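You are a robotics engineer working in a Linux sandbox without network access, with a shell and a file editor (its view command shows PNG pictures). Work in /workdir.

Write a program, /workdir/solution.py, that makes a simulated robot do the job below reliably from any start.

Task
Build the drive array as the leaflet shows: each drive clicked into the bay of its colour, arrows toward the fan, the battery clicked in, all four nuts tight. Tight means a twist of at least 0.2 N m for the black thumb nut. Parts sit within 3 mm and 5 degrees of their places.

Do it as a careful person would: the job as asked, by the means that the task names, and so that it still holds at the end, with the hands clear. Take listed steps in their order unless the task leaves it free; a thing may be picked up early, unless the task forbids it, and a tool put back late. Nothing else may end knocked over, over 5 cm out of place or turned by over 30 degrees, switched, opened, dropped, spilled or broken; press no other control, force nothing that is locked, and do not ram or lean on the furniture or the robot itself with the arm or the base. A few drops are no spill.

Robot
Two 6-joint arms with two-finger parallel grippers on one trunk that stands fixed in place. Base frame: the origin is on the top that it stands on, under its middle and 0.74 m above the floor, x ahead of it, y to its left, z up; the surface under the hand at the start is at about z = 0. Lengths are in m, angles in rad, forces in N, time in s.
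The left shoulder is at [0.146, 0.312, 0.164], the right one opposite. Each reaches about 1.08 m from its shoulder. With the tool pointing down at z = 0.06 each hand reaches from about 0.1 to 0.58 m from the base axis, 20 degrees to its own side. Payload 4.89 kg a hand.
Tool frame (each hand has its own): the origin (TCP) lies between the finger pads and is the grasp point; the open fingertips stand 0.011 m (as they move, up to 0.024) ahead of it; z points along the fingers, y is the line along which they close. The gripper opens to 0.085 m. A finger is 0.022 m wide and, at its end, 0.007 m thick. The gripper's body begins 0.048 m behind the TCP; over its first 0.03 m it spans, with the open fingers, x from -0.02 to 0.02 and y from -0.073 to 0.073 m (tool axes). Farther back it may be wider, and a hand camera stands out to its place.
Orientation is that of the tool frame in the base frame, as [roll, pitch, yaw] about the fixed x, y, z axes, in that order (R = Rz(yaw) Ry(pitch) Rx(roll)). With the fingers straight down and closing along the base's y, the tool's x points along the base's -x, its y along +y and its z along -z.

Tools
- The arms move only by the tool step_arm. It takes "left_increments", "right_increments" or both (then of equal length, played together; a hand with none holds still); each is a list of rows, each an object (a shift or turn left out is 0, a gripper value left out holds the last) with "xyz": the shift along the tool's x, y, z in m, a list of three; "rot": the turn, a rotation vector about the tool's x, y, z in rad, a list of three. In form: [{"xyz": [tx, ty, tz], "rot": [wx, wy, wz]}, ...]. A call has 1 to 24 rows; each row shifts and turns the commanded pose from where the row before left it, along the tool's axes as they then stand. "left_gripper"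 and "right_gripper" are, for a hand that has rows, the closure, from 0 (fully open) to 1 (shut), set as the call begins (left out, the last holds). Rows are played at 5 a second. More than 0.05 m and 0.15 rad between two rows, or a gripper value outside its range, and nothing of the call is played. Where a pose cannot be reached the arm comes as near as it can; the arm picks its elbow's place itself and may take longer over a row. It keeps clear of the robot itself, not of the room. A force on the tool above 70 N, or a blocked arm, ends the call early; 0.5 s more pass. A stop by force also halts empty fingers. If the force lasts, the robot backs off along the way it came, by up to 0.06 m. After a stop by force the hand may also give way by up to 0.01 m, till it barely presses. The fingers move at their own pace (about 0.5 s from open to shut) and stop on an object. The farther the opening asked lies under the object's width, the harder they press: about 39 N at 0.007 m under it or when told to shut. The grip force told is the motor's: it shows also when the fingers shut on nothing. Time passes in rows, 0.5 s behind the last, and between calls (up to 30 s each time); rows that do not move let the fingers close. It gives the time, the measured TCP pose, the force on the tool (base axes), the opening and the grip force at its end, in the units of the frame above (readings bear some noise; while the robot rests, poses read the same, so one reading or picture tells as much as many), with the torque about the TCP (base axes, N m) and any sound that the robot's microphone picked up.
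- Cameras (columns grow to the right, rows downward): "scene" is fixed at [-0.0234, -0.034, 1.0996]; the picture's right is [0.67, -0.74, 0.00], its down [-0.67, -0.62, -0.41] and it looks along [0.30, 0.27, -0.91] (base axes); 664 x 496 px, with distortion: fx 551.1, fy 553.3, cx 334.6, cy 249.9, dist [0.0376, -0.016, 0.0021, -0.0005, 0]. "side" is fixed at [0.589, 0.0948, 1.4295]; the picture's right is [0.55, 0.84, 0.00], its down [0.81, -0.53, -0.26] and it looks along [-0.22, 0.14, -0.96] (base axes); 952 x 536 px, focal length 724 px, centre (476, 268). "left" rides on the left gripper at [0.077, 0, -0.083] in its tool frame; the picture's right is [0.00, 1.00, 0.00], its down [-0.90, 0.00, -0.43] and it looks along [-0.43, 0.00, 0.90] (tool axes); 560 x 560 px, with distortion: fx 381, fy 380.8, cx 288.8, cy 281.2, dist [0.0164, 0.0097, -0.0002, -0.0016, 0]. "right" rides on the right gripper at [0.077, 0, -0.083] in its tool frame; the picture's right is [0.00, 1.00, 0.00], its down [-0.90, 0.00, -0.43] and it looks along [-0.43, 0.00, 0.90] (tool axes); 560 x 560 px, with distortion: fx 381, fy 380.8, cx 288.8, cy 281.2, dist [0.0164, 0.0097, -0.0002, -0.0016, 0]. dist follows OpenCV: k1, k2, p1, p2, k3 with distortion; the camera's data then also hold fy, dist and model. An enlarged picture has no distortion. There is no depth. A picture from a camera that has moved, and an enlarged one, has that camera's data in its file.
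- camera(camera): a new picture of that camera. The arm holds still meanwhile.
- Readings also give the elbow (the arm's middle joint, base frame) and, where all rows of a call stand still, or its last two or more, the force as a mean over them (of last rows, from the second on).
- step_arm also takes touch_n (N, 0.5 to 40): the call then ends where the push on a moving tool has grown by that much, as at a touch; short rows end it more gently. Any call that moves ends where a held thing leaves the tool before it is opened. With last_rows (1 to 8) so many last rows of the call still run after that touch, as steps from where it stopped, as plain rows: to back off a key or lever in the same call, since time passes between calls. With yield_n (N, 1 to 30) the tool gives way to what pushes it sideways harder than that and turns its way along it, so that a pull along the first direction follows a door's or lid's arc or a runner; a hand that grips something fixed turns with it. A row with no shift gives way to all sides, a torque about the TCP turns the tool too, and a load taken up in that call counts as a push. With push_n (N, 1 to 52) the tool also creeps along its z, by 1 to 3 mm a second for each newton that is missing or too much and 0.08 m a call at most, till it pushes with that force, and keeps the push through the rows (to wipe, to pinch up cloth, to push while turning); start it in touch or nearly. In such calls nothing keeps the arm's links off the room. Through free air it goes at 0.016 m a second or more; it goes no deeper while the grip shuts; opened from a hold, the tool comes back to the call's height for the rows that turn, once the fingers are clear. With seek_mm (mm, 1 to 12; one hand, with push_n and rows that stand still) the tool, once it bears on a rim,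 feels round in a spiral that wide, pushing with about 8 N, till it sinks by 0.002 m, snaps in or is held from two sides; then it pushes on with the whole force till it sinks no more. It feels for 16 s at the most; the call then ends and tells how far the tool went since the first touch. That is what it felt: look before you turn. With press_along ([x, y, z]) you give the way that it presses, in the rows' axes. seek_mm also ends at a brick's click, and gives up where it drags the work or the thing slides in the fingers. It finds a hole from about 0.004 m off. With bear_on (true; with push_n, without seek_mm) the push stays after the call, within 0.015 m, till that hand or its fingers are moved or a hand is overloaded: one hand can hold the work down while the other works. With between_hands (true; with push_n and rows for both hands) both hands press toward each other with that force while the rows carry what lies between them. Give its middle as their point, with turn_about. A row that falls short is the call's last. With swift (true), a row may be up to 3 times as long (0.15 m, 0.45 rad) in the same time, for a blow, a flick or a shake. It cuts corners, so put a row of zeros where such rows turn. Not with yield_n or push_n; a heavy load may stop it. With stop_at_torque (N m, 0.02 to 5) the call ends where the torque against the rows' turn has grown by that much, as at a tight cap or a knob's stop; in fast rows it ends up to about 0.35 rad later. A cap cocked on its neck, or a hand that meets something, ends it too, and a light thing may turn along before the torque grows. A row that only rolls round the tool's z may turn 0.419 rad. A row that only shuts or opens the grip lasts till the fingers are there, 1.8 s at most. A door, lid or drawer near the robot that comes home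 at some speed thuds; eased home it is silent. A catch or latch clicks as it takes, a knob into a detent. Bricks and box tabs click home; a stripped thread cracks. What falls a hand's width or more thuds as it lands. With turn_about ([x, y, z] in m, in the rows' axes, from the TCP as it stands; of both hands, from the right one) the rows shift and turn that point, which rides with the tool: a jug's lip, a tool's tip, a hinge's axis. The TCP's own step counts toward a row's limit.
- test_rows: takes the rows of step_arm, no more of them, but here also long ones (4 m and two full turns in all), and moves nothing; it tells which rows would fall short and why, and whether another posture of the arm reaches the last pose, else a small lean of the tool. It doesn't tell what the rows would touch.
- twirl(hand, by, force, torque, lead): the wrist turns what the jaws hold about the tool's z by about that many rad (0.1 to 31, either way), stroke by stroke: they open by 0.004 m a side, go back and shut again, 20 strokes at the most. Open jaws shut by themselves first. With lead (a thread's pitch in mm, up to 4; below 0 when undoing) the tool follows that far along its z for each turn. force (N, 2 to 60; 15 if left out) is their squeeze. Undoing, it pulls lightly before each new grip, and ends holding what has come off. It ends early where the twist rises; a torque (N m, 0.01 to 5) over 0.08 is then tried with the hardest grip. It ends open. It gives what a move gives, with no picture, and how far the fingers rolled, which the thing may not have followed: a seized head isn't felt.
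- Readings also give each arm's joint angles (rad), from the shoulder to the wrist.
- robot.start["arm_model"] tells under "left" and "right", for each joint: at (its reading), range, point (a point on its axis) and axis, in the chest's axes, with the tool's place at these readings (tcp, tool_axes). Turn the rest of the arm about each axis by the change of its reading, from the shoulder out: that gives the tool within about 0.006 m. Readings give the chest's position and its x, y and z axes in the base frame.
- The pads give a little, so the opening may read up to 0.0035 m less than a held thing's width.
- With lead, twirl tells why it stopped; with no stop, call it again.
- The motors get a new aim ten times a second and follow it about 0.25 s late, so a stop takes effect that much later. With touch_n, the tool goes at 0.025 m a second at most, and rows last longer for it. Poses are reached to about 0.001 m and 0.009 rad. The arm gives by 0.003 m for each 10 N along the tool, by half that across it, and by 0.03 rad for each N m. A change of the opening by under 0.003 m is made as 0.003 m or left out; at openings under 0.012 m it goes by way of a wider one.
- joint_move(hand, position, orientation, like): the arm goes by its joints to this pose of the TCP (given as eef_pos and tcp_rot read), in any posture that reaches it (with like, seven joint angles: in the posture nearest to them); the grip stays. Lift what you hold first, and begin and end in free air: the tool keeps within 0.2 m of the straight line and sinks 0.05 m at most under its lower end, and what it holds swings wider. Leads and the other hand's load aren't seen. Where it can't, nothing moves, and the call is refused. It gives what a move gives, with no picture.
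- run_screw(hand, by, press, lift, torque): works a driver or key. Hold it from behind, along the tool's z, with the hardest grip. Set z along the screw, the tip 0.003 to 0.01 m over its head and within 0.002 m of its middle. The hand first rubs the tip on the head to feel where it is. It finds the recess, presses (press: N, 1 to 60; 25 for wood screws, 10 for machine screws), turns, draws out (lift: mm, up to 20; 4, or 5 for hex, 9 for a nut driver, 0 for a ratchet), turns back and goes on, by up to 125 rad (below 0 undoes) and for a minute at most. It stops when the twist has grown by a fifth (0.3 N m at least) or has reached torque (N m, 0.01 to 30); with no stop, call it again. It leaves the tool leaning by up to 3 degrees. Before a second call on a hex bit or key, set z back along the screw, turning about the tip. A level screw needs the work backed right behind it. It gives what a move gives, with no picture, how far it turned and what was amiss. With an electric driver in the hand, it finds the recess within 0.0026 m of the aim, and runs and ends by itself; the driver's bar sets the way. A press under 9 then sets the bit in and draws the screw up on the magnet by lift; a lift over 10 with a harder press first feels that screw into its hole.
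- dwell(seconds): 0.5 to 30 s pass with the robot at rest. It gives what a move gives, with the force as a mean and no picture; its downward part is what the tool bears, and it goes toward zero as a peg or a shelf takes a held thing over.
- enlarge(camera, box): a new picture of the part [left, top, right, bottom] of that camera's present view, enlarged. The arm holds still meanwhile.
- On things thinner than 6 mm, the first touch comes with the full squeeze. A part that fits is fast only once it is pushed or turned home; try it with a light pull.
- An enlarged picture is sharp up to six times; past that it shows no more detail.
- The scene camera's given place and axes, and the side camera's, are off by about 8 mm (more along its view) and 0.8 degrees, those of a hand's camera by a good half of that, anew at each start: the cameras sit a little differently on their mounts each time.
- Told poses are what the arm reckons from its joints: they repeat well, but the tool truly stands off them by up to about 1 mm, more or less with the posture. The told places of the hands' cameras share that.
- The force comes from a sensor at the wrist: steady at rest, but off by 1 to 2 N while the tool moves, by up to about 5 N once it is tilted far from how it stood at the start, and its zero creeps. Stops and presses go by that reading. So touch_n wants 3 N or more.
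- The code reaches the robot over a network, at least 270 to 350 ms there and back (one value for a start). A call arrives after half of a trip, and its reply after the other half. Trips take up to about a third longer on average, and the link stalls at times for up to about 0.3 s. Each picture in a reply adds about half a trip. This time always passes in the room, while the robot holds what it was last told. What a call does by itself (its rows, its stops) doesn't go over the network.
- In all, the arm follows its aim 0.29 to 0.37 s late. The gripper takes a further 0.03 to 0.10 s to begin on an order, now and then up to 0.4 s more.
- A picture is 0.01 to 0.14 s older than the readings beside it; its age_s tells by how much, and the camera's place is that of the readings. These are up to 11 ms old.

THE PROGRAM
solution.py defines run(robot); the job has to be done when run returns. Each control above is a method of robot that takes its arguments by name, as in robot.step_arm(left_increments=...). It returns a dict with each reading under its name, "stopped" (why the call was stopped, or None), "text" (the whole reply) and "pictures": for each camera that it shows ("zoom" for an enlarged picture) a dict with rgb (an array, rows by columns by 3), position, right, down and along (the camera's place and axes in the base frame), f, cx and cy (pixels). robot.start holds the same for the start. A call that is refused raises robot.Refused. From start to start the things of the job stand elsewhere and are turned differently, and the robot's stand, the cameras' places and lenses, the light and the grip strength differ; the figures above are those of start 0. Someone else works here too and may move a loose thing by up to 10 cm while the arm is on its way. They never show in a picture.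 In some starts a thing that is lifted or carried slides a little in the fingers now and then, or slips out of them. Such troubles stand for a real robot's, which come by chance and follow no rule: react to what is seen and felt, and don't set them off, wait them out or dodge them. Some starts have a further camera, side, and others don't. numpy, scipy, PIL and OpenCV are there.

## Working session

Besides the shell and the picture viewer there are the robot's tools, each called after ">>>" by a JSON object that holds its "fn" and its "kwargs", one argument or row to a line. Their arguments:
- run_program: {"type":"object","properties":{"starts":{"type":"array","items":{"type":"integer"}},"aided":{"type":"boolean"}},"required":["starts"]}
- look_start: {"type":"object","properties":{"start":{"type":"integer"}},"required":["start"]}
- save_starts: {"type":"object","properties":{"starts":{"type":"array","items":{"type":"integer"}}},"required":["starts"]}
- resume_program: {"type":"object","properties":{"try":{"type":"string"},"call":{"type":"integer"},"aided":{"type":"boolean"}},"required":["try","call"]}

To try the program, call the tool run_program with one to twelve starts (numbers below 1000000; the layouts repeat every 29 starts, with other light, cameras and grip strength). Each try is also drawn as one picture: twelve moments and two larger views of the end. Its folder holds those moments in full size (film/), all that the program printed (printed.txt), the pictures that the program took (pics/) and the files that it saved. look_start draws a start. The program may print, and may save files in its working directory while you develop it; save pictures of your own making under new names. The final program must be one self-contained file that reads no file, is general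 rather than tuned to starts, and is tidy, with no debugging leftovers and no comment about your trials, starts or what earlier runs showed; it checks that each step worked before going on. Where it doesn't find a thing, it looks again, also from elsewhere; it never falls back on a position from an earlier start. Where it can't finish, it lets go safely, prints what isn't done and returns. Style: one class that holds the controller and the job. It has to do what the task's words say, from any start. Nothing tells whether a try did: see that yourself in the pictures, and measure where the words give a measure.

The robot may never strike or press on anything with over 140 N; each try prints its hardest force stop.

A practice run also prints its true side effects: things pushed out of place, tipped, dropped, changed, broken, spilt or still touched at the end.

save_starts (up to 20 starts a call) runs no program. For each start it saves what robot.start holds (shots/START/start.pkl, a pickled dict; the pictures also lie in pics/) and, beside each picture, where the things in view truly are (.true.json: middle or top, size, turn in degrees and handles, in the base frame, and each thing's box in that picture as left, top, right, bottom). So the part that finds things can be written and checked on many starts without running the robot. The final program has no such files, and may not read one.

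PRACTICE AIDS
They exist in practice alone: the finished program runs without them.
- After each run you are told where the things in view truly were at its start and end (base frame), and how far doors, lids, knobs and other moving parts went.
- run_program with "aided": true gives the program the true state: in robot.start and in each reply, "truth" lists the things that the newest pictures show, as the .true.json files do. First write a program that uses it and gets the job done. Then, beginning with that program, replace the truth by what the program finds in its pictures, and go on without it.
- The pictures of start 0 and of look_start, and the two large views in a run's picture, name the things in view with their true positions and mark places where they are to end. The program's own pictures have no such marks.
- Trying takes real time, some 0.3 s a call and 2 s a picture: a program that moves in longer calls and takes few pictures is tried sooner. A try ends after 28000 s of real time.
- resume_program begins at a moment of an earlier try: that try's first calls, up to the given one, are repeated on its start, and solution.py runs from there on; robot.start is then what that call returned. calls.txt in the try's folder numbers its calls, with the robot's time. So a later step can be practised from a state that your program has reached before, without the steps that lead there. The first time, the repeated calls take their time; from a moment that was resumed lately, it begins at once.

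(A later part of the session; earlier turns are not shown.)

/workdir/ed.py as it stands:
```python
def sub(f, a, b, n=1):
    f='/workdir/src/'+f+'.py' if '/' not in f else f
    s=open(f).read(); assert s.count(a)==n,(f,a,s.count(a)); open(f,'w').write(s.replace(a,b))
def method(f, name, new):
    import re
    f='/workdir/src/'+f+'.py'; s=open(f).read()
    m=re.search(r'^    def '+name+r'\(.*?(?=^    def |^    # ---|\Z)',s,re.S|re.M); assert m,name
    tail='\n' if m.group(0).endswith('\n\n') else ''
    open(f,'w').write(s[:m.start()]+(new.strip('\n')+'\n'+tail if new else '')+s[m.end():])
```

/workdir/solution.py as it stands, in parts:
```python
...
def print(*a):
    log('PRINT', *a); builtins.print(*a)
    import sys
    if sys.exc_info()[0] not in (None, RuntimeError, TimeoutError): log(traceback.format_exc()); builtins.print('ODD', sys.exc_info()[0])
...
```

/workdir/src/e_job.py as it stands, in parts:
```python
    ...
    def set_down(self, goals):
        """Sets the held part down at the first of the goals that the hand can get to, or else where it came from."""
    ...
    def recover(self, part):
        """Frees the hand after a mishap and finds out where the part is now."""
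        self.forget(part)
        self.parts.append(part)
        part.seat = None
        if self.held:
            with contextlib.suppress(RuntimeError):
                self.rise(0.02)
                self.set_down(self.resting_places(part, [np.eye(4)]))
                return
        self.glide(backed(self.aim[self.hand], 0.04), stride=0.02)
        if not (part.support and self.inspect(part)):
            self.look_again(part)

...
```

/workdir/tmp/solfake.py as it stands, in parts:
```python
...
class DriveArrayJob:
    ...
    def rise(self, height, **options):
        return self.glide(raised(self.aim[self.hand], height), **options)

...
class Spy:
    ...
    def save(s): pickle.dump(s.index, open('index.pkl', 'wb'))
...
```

View /workdir/runs/027_start232/film.png

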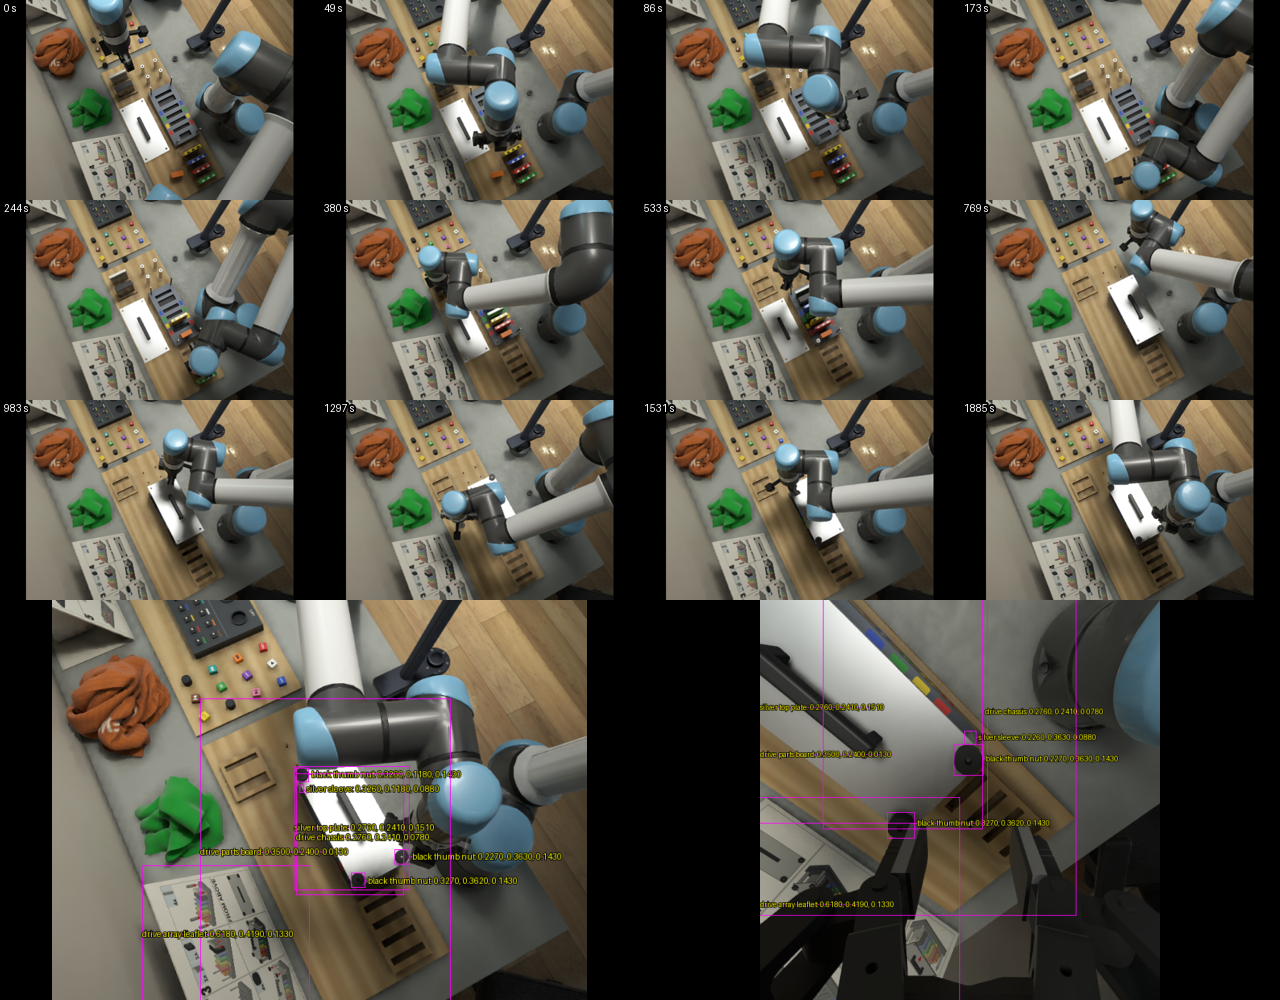

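```bash
cd /workdir; cat src/b3_search.py src/f_run.py; cat build.sh
```

```text
# ---------------------------------------------------------------- searching the table for parts

def likeness(rgb, kind):
    """From 0 to 1, how well pixels fit a part's colour."""
    if kind in HUES:
        return hue_match(rgb, kind)
    top = brightness(rgb)
    return np.clip((0.4 - (top + brightness(-rgb)) / (top + 30)) / 0.2, 0, 1)


def from_above(views, area, height):
    """The views laid onto a level plane over the area (corner, corner), each with the mask of what it covers."""
    grid = np.array([[CELL, 0, area[0][0]], [0, CELL, area[0][1]], [0, 0, height], [0, 0, 1]])
    extent = ((area[1] - area[0]) / CELL).astype(int).tolist()
    for view in views:
        lens = np.array([[view.f, 0, view.centre[0]], [0, view.f, view.centre[1]], [0, 0, 1]])
        warp = lens @ (inverse(view.camera) @ grid)[:3]
        rgb, clear = (cv2.warpPerspective(image, warp, extent, flags=cv2.INTER_LINEAR | cv2.WARP_INVERSE_MAP)
                      for image in (view.rgb, view.clear.astype(np.float32)))
        yield rgb, cv2.erode(np.uint8(clear > 0.99), np.ones((3, 3))).astype(np.float32)


def stamp(outline, yaw):
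    """Kernels for an outline, given in cells: two for its edges at twice their angle, and one for its inside."""
    starts, ends, normals = (apply(spin(yaw), rows)[:, :2] for rows in sides_of(outline, 0))
    half = int(np.abs(starts).max()) + 2
    kernels = np.zeros((3, 2 * half + 1, 2 * half + 1), np.float32)
    corners = np.round((np.array([starts, ends]) + half) * 16).astype(np.int32)
    for start, end, (x, y) in zip(*corners.tolist(), normals):
        weight = 1 / len(outline) / max(np.abs(np.subtract(end, start)).max() / 16, 1)
        for kernel, value in zip(kernels, (x * x - y * y, 2 * x * y)):
            cv2.line(kernel, start, end, float(value * weight), shift=4)
    cv2.fillConvexPoly(kernels[2], corners[0], 1, shift=4)
    kernels[2] /= kernels[2].sum()
    return kernels


def peaks(score, cell, count):
    """Rows and columns of a map's highest separate peaks."""
    tops = np.argwhere((score == ndimage.maximum_filter(score, int(0.014 / cell) * 2 + 1)) & (score > 0.05))
    return sorted(map(tuple, tops), key=lambda top: -score[top])[:count]


def outline_guesses(views, area, kind, stance, floor, count):
    """Poses at which the top of a part, resting so on a floor of that height, matches the views: (score, pose)."""
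    width, length, height = np.abs(stance[:3, :3] @ SIZES[kind])
    circle = kind in ROUND and slant(stance) < 0.1
    edges = colour = cover = 0
    for rgb, seen in from_above(views, area, floor + height):
        field = edge_field(rgb)
        edges += field * (seen / (np.hypot(field[..., 0], field[..., 1]) + 4 * FAINT ** 2))[..., None]
        colour, cover = colour + likeness(rgb, kind) * seen, cover + seen
    skip = int(np.sqrt(max(width, length) / 0.012))
    layers = [cv2.GaussianBlur(layer / (cover + 0.7), (0, 0), 0.7 * skip)[::skip, ::skip] for layer in (edges[..., 0], edges[..., 1], colour)]
    outline = (ring(width, 12) if circle else oblong(width, length)) / (CELL * skip)
    yaws, scores = [0] if circle else np.arange(36) * np.pi / 36, []
    for yaw in yaws:
        square, diagonal, inside = (cv2.filter2D(layer, -1, kernel, borderType=cv2.BORDER_CONSTANT) for layer, kernel in zip(layers, stamp(outline, yaw)))
        scores.append((square + diagonal) * (0.1 + inside))
    score, turn = np.max(scores, 0), np.argmax(scores, 0)
    return [(score[top], pose((*(area[0] + np.flip(top) * CELL * skip), floor + height / 2)) @ spin(yaws[turn[top]]) @ stance)
            for top in peaks(score, CELL * skip, count)]


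def dark_spots(views, area, floor, count):
    """Places where most views show a nut-sized dark spot on lighter ground: (score, pose)."""
    darkness = cover = 0
    for rgb, seen in from_above(views, area, floor + 0.012):
        light = np.log(cv2.GaussianBlur(brightness(rgb), (0, 0), 0.003 / CELL) + 10)
        around = np.sort([np.roll(light, shift, (0, 1)) for shift in np.round(ring(0.046, 12) / CELL).astype(int)], axis=0)[2]
        seen = cv2.erode(seen, np.ones((15, 15)))
        darkness, cover = darkness + np.clip(around - light, -0.2, 0.8) * likeness(rgb, 'nut') * seen, cover + seen
    score = cv2.GaussianBlur(darkness / (cover + 0.7), (0, 0), 2)
    return [(score[top], pose((*(area[0] + np.flip(top) * CELL), floor + 0.008))) for top in peaks(score, CELL, count)]


def distinct(found, spacing):
    """The best of scored poses, with those left out that lie close to a better one."""
    kept = []
    for score, T in sorted(found, key=lambda item: -item[0]):
        if all(np.linalg.norm(T[:3, 3] - other[:3, 3]) > spacing for _, other in kept):
            kept.append((score, T))
    return kept


def face_points(kind, T, axis, sign, spans):
    """A grid of points on one face of a part; spans are shares of the half size along the face's two axes."""
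    grid = np.insert(np.array(list(itertools.product(*spans))), axis, sign, axis=1)
    return apply(T, grid * SIZES[kind] / 2)


def colour_fits(views, kind, T, solids):
    axis = np.argmax(np.abs(T[2, :3]))
    points = face_points(kind, T, axis, np.sign(T[2, axis]), [np.linspace(-1, 1, 6) * (0.6 if kind in ROUND else 0.88)] * 2)
    matches = [likeness(look_up(view.rgb, project(view, points)), kind)[in_sight(view, points, solids)] for view in views]
    return np.sum(np.concatenate(matches) - 0.3) > 0


def print_shown(views, kind, T, solids):
    """How plainly the views show print where a part at T bears it: below 0 if they show it bare there."""
    band = 1 - np.linspace(0.008, 0.019, 5) / (SIZES[kind][2] / 2)
    evidence = 0
    for axis, sign, rows, faint in (1, -1, band, 0.13), (2, 1, (-0.4, 0, 0.4), 0.25) if kind in DRIVES else (1, 1, band, 0.13):
        points = face_points(kind, T, axis, sign, [np.linspace(-0.8, 0.8, 16), rows])
        for view in views:
            facing = sign * unit(view.camera[:3, 3] - points.mean(0)) @ T[:3, axis]
            shades = np.log(look_up(view.rgb, project(view, points)) + 15).reshape(16, -1, 3)
            swings = np.abs(np.diff(shades, 2, axis=0)).max(-1).mean(0)
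            seen = in_sight(view, points, solids).reshape(16, -1).all(0)
            evidence += max(0, facing - 0.15) * np.mean(seen * np.log(np.clip(swings / faint, 0.3, 3)))
    return evidence


def right_way(views, kind, T, solids):
    """Tells a part's top from its foot, which has no print or handle, and which way a drive's arrows point."""
    if kind != 'nut' and T[2, 2] < 0:
        T = T @ lean(np.pi)
    if kind == 'plate' and T[2, 3] > 0.8 * HANDLE_TOP and support(views, SHAPES['handle'], T, solids) < 0.35:
        T = T @ lean(np.pi)
    if kind in DRIVES or (kind in ('fan', 'battery') and slant(T) > 0.9):
        T = max((T @ lean(a) @ spin(b) for a in (0, np.pi) for b in (0, np.pi)), key=lambda T: print_shown(views, kind, T, solids))
    if kind in DRIVES and T[2, 2] > 0.8:
        T = max((T, T @ spin(np.pi)), key=lambda T: support(views, SHAPES[kind], T, solids))
    return T


def shows_hole(views, T):
    """1 if the views show the hole of a nut at T, -1 if they show a plain face in its stead, 0 if they show neither end."""
    contrasts = []
    for view, end in itertools.product(views, (-1, 1)):
        if end * unit(apply(inverse(T), view.camera[:3, 3]))[2] > 0.3:
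            circles = np.array([apply(T, sides_of(ring(diameter), end * SIZES['nut'][2] / 2)[0]) for diameter in (0.003, 0.011)])
            contrasts.append(np.ptp(np.log(np.median(brightness(look_up(view.rgb, project(view, circles))), axis=1) + 5)))
    return np.sign(np.mean(contrasts) - 0.1) if contrasts else 0


def fit_nut(views, guess, solids):
    """The pose, whichever way it lies, of a nut near the guess: (support, pose)."""
    form, give = SHAPES['nut'], (0.006, 0.006, 0.006, 0.3, 0.3, 0.3)
    turns = [spin(2 * np.pi * k / count) @ lean(tilt) for tilt, count in ((0, 1), (0.4, 6), (0.9, 8), (1.57, 10), (2.3, 6), (np.pi, 1))
             for k in range(count)]
    starts = [pose(guess[:3, 3] + UP * height) @ turn @ pose((0, 0, -0.002)) @ spin(twist)
              for turn in turns for height, twist in ((-0.002, 0), (0.006, 0.26))]
    fits = sorted((best_fit(views, form, [start], give, solids, 0.005) for start in starts), key=lambda fit: -fit[0])
    flip = pose((0, 0, 0.004)) @ lean(np.pi)
    starts = [T @ way @ spin(twist) for _, T in fits[:4] for way in (np.eye(4), flip) for twist in (0, 0.17, 0.35)]
    score, T = best_fit(views, form, starts, give, solids, 0.002)
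    return score + 0.1 * shows_hole(views, T), T


def nut_guesses(views, area, floors, count):
    """Likely places of nuts on floors of these heights: (score, pose)."""
    rounds = [(score * 1.5, T) for floor in floors for score, T in outline_guesses(views, area, 'nut', np.eye(4), floor, count)]
    return distinct(rounds + dark_spots(views, area, np.mean(floors), count), 0.018)[:count]


def straight_edges(view):
    """Rays (n, 2, 3) through the ends of the longer straight edges in a view."""
    layers = np.uint8(np.sqrt(255 * np.array([brightness(view.rgb), -brightness(-view.rgb)])))
    found = [cv2.createLineSegmentDetector(quant=1).detect(layer)[0] for layer in layers]
    ends = np.concatenate([np.empty((0, 1, 4))] + [ends for ends in found if ends is not None]).reshape(-1, 2, 2)
    ends = ends[np.linalg.norm(ends[:, 1] - ends[:, 0], axis=1) > 0.05 * view.f]
    return unit(on_level(view, ends, 0) - view.camera[:3, 3])


def edges_in_space(views, area):
    """Ends (n, 2, 3) of the straight edges over the area that pairs of views agree on."""
    found = [np.empty((0, 2, 3))]
    for (view, rays), (other, spans) in itertools.combinations([(view, straight_edges(view)) for view in views], 2):
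        eye, base = view.camera[:3, 3], other.camera[:3, 3] - view.camera[:3, 3]
        planes = unit(np.cross(spans[:, 0], spans[:, 1]))
        ends = eye + rays[:, None] * ((planes @ base)[:, None] / np.einsum('iek,jk->ije', rays, planes))[..., None]
        span = spans[:, 1] - spans[:, 0]
        along = dot(unit(ends - eye - base) - spans[:, :1], span[:, None]) / dot(span, span)[:, None]
        overlap = np.ptp(along.clip(0, 1), axis=-1) / np.maximum(np.ptp(along, axis=-1), 1)
        crossing = np.abs(unit(np.cross(rays[:, 0], rays[:, 1])) @ planes.T) < 0.985
        inside = np.all((ends > (*area[0], -0.005)) & (ends < (*area[1], 0.22)), axis=(2, 3))
        found.append(ends[(overlap > 0.5) & crossing & inside])
    return np.concatenate(found)


def face_match(views, kind, faces, outline):
    """For many poses of one face with this outline, roughly how well its edges and its colour fit the views."""
    starts, ends, _ = sides_of(outline, 0)
    rim = starts[:, None] + (ends - starts)[:, None] * np.linspace(0.1, 0.9, 6)[:, None]
    edges = colour = cover = 0
    for view in views:
        field = cv2.GaussianBlur(view.edges / (np.linalg.norm(view.edges, axis=-1, keepdims=True) + FAINT ** 2), (0, 0), 0.005 * view.f)
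        layers = np.dstack([field, likeness(view.rgb, kind), np.ones_like(view.clear)]) * view.clear[..., None]
        pixels, inner = (project(view, apply(faces, share * rim.reshape(-1, 3))).reshape(-1, 4, 6, 2) for share in (1, 0.8))
        x, y = np.moveaxis(unit(pixels[:, :, -1:] - pixels[:, :, :1]), -1, 0)
        on, within = (look_up(layers, places.reshape(-1, 24, 2)).reshape(-1, 4, 6, 4) for places in (pixels, inner))
        edges += np.mean(on[..., 0] * (y * y - x * x) - on[..., 1] * 2 * x * y, axis=2)
        colour, cover = colour + within[..., 2].mean((1, 2)), cover + on[..., 3].mean((1, 2))
    return np.sqrt(np.maximum(edges, 0) / (cover[:, None] + 0.7)).mean(1) ** 2 * (0.1 + colour / (cover + 0.7))


def frames_from(origins, ways, sides):
    """Poses with their x axes along the ways and their y axes toward the sides."""
    frames, normals = np.tile(np.eye(4), (len(ways), 1, 1)), unit(np.cross(ways, sides))
    frames[:, :3] = np.stack([ways, np.cross(normals, ways), normals, origins], -1)
    return frames


def corners_among(ends, long, short):
    """Frames where two edges meet at a right angle, as they might on a face of this size; those of the longest edges first."""
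    lengths, ways = np.linalg.norm(ends[:, 1] - ends[:, 0], axis=1), unit(ends[:, 1] - ends[:, 0])
    pairs = KDTree(ends[:, 0]).query_pairs(0.03, output_type='ndarray')
    pairs = pairs[np.abs(dot(ways[pairs[:, 0]], ways[pairs[:, 1]])) < 0.15]
    a, b = np.concatenate([pairs, pairs[:, ::-1]]).T
    corners = frames_from(ends[a, 0], ways[a], ways[b])
    x, y, z = np.einsum('nij,ni->jn', corners[:, :3, :3], ends[b, 0] - ends[a, 0])
    corners[:, :3, 3] += x[:, None] * ways[a]
    fitting = (np.abs(z) < 0.004) & (np.maximum(x, -y) < 0.005) & (lengths[a] - x < long + 0.006) & (lengths[b] + y < short + 0.006)
    return corners[fitting][np.argsort(-(lengths[a] + lengths[b])[fitting])]


def edge_guesses(views, area, kind, count):
    """Poses of a part that lies anyhow: a flat one with a corner where two edges meet, a sleeve along an edge that is about as long."""
    ends, order = edges_in_space(views, area), np.argsort(SIZES[kind])[::-1]
    ends, (long, short, thin) = np.concatenate([ends, ends[:, ::-1]]), np.array(SIZES[kind])[order]
    if kind == 'sleeve':
        ends = ends[np.abs(np.linalg.norm(ends[:, 1] - ends[:, 0], axis=1) / long - 0.85) < 0.25]
        ways = unit(ends[:, 1] - ends[:, 0])
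        corners, depths = np.concatenate([frames_from(ends[:, 0], ways, side * np.cross(UP, ways)) for side in (-1, 1)]), (0,)
    else:
        corners, depths = corners_among(ends, long, short), (-thin / 2, thin / 2)
    faces = corners[:30000] @ pose((long / 2, short / 2, 0))
    if not len(faces):
        return []
    scores = face_match(views, kind, faces, oblong(long, short))
    turn = np.eye(4)
    turn[:3, :3] = np.eye(3)[order] * np.linalg.det(np.eye(3)[order])
    best = distinct([(scores[k], faces[k]) for k in np.argsort(-scores)[:20 * count]], 0.006)[:count]
    return [face @ pose((0, 0, depth)) @ turn for _, face in best for depth in depths]


def find_parts(views, area, kind, solids, anyhow):
    """Parts of a kind in the area, as (support, pose), the best first: those that stand on the table or the board, or those that lie anyhow."""
    stances, floors, tries, loose, guesses = [np.eye(4)], (0, BOARD_TOP), 3, 0.02, []
    if anyhow:
        stances += lying(kind)[:2] if kind in BAYS else []
        floors, tries, loose = (0, BOARD_TOP, 0.02, 0.032, DECK, 0.06) + (0.09, 0.13, DECK + POST_TOP) * (kind == 'plate'), 25, 0.15
        guesses = [[T] for T in edge_guesses(views, area, kind, 120 if kind == 'sleeve' else 20)]
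    chance, count, found = np.random.default_rng(0), 6 if kind == 'sleeve' else 3, []
    for stance in stances:
        outlines = [guess for floor in floors for guess in outline_guesses(views, area, kind, stance, floor, count)]
        for _, T in distinct(outlines, 0.012)[:count + anyhow]:
            top = pose(T[:3, 3] + UP * np.abs(stance[2, :3] @ SIZES[kind]) / 2)
            guesses.append([T] + [top @ pose(chance.normal(0, 0.001 + 0.015 * loose, 3), chance.normal(0, (loose, loose, 0.03))) @ inverse(top) @ T
                                  for _ in range(tries)])
    for starts in guesses:
        top = starts[0][:3, 3] + UP * (np.abs(starts[0][2, :3]) @ SIZES[kind]) / 2
        close = sorted(views, key=lambda view: np.linalg.norm(view.camera[:3, 3] - top) + 9 * ~in_sight(view, top[None], solids)[0])[:4]
        give = (0.005, 0.005, 0.005, 1.5 * loose, 1.5 * loose, 0.2)
        T = right_way(close, kind, best_fit(close, SHAPES[kind], starts, give, solids, 0.005)[1], solids)
        score, T = best_fit(close, SHAPES[kind], [T], give, solids, 0.002)
        if colour_fits(close, kind, T, solids) and any(in_sight(view, T[None, :3, 3], ())[0] for view in close):
            found.append((score, T))
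    return [(score, right_way(views, kind, T, solids) if anyhow else T) for score, T in distinct(found, 0.015 if kind == 'sleeve' else 0.03)]


def run(robot):
    DriveArrayJob(robot).work()
cd /workdir/src
case $1 in
 dev) (cat a_head.py b_vision.py b2_shapes.py b3_search.py c_motion.py d_look.py e_job.py; echo; echo "CHECK = ${CHECK:-0}"; cat dev_log.py $2 $3) > ../solution.py;;
 *) cat a_head.py b_vision.py b2_shapes.py b3_search.py c_motion.py d_look.py e_job.py f_run.py > ../solution.py;;
esac
cd ..; python -m py_compile solution.py; wc -l solution.py
```

```bash
cd /workdir; bash build.sh; cat > t52.py <<'E'
import ast,re,collections
s=open('solution.py').read(); t=ast.parse(s)
names=collections.Counter(re.findall(r'[A-Za-z_]\w*',s))
for n in ast.walk(t):
    if isinstance(n,(ast.FunctionDef,ast.ClassDef)) and names[n.name]<2: print('unused def',n.name)
    if isinstance(n,ast.FunctionDef):
        used={x.id for x in ast.walk(n) if isinstance(x,ast.Name) and isinstance(x.ctx,ast.Load)}
        for a in n.args.args:
            if a.arg not in used and a.arg!='self': print('unused arg',n.name,a.arg)
        for x in ast.walk(n):
            if isinstance(x,ast.Name) and isinstance(x.ctx,ast.Store) and x.id not in used and x.id!='_': print('unused var',n.name,x.id)
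for n in t.body:
    if isinstance(n,ast.Assign):
        for x in ast.walk(n.targets[0]):
            if isinstance(x,ast.Name) and names[x.id]<2: print('unused const',x.id)
    if isinstance(n,(ast.Import,ast.ImportFrom)):
        for a in n.names:
            if names[a.asname or a.name]<2: print('unused import',a.name)
print(max(len(l) for l in s.split('\n')), sum(len(l)>140 for l in s.split('\n')))
print([l for l in s.split('\n') if re.search(r'open\(|pickle|truth|print\(|start \d|debug',l)])
E
python t52.py; grep -n "#" solution.py | grep -v -- "----"
```

```text
1719 solution.py
unused def run
unused def __init__
154 21
["                print(f'{part.kind}: {trouble}')", "            print('The drive array is built.')", '            print(f\'Stopped: {trouble}. Not done: {", ".join(missing)}.\')']
16:LIFT = 0.035  # clears rack, holder and pegs
18:# The kit, in metres. The chassis frame lies in the middle of its top, with y toward the battery bay.
31:# The leaflet's order. The red drive would bar the fingers' way to the battery bay, so it waits for the battery.
34:# Hue and its spread in degrees, and the least saturation.
36:FAINT = 0.012  # the contrast per pixel of an edge that is barely seen
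37:CELL = 0.0015  # the grain of maps of the table
916:        self.bench = None  # the frame on the table under the chassis, as it first stood
918:        self.unseen = 0.2  # below this height there may be things that have not been looked at
920:        self.decoys = []  # sightings that a close look did not bear out
921:        self.shunned = []  # tool poses at which a grip came to nothing
922:        self.trail = []  # where the working hand has set out from
1538:        # A nut sinks under 5 mm before its thread bears, and may give in the fingers; it is felt in unless it is plainly on.
```

```bash
cd /workdir; python - <<'E'
from ed import *
sub('e_job',"""        if self.held:
            self.set_down([])
        self.rise(0.08)""","""        if self.held:
            with contextlib.suppress(*self.troubles):
                self.set_down([])
        self.rise(0.08)""")
E
bash build.sh; ls -lt v | tail -40; ls runs | sed 's/_start.*//' | uniq | tr '\n' ' '; ls runs/001*/pics runs/002*/pics 2>/dev/null | head -40
```

```text
1720 solution.py
total 124304
-rw-r--r-- 1 agent agent    56271 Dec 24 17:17 ps.png
-rw-r--r-- 1 agent agent   667264 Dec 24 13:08 a.png
-rw-r--r-- 1 agent agent   575276 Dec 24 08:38 f.png
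-rw-r--r-- 1 agent agent      549 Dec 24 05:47 o1.txt
-rw-r--r-- 1 agent agent     3287 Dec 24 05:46 cal.pkl
-rw-r--r-- 1 agent agent  2713152 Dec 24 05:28 b.png
-rw-r--r-- 1 agent agent 30126032 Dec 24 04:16 ba15.pkl
-rw-r--r-- 1 agent agent 30126032 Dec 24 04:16 ba4.pkl
-rw-r--r-- 1 agent agent 30126032 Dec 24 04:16 ba14.pkl
-rw-r--r-- 1 agent agent 30126032 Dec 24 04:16 ba1.pkl
-rw-r--r-- 1 agent agent  2754935 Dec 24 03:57 c.png
003 004 005 006 007 008 009 010 011 012 013 014 015 016 018 019 020 021 022 024 025 026 027 
```

```bash
cd /workdir; for r in 003 004 005; do ls -d runs/${r}*; ls runs/${r}*/pics | head -30; done; ls pics | head; cat runs/003*/solution.py | head -40
```

```text
runs/003_start1
000_left.json
000_left.png
000_right.json
000_right.png
000_scene.json
000_scene.png
000_side.json
000_side.png
005_left.json
005_left.png
006_zoom.json
006_zoom.png
007_zoom.json
007_zoom.png
008_zoom.json
008_zoom.png
009_zoom.json
009_zoom.png
011_left.json
011_left.png
012_zoom.json
012_zoom.png
015_left.json
015_left.png
019_right.json
019_right.png
020_scene.json
020_scene.png
runs/004_start1
000_left.json
000_left.png
000_right.json
000_right.png
000_scene.json
000_scene.png
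000_side.json
000_side.png
025_zoom.json
025_zoom.png
026_zoom.json
026_zoom.png
027_zoom.json
027_zoom.png
028_zoom.json
028_zoom.png
029_zoom.json
029_zoom.png
032_zoom.json
032_zoom.png
033_zoom.json
033_zoom.png
034_zoom.json
034_zoom.png
035_zoom.json
035_zoom.png
036_zoom.json
036_zoom.png
039_zoom.json
039_zoom.png
runs/005_start1
000_left.json
000_left.png
000_right.json
000_right.png
000_scene.json
000_scene.png
000_side.json
000_side.png
import numpy as np, time
from scipy.spatial.transform import Rotation as Rot
def down(yaw=0.0, tilt=0.0):
    R=np.array([[-1,0,0],[0,1,0],[0,0,-1.0]])
    return Rot.from_euler('z',yaw).as_matrix()@R@Rot.from_euler('y',tilt).as_matrix()
class B:
    def __init__(s,robot):
        s.r=robot; s.last=robot.start
    def pose(s,h):
        return np.array(s.last[h+'_eef_pos']),Rot.from_euler('xyz',s.last[h+'_tcp_rot']).as_matrix()
    def rows(s,p0,R0,p1,R1,step=0.045,turn=0.14,n=None):
        rv=Rot.from_matrix(R0.T@R1).as_rotvec()
        n=n or max(1,int(np.ceil(max(np.linalg.norm(p1-p0)/step,np.linalg.norm(rv)/turn))))
        out=[];R=R0
        for i in range(n):
            out.append({'xyz':(R.T@(p1-p0)/n).tolist(),'rot':(rv/n).tolist()})
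            R=R@Rot.from_rotvec(rv/n).as_matrix()
        return out
    def step(s,h,rows,grip=None,**k):
        a={h+'_increments':rows}
        if grip is not None: a[h+'_gripper']=grip
        s.last=s.r.step_arm(**a,**k); return s.last
    def move(s,h,p,R=None,grip=None,step=0.045,turn=0.14,**k):
        p0,R0=s.pose(h); R=R0 if R is None else R
        rows=s.rows(p0,R0,np.array(p,float),R,step,turn)
        for i in range(0,len(rows),24):
            r=s.step(h,rows[i:i+24],grip,**k)
            if r['stopped']: print('STOP',r['stopped']); break
        s.rep(h); return r
    def rep(s,h,tag=''):
        l=s.last
        print(tag,h,'t',l['clock'],l[h+'_eef_pos'],l[h+'_tcp_rot'],'F',l[h+'_force'],'T',l[h+'_torque'],'gap',l[h+'_finger_gap'],l[h+'_grip_force'],'q',l[h+'_joint angles'],l['stopped'])
def run(robot):
    b=B(robot)
    r=b.move('left',[0.40,0.2,0.33],down(0,0))
    print(r['text']); print(r.keys())
    b.move('right',[0.45,-0.4,0.3],down(0,0))
    r=b.move('left',[0.42,0.21,0.24],down(0,-0.6))
    r=robot.camera(camera='left'); print(r['text']); print(r.keys())
    for box in ([0,0,280,280],[280,0,560,280],[0,140,280,420],[280,140,560,420]):
```

```bash
cd /workdir; python - <<'E'
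from PIL import Image
ims=[Image.open(f'runs/003_start1/pics/{n}.png').convert('RGB') for n in ('006_zoom','007_zoom','008_zoom','009_zoom')]
w,h=ims[0].size; print(w,h)
S=Image.new('RGB',(2*w,2*h))
for k,im in enumerate(ims): S.paste(im,((k%2)*w,(k//2)*h))
S.thumbnail((1500,1500)); S.save('v/leaf.png')
E
```

```text
560 560
```

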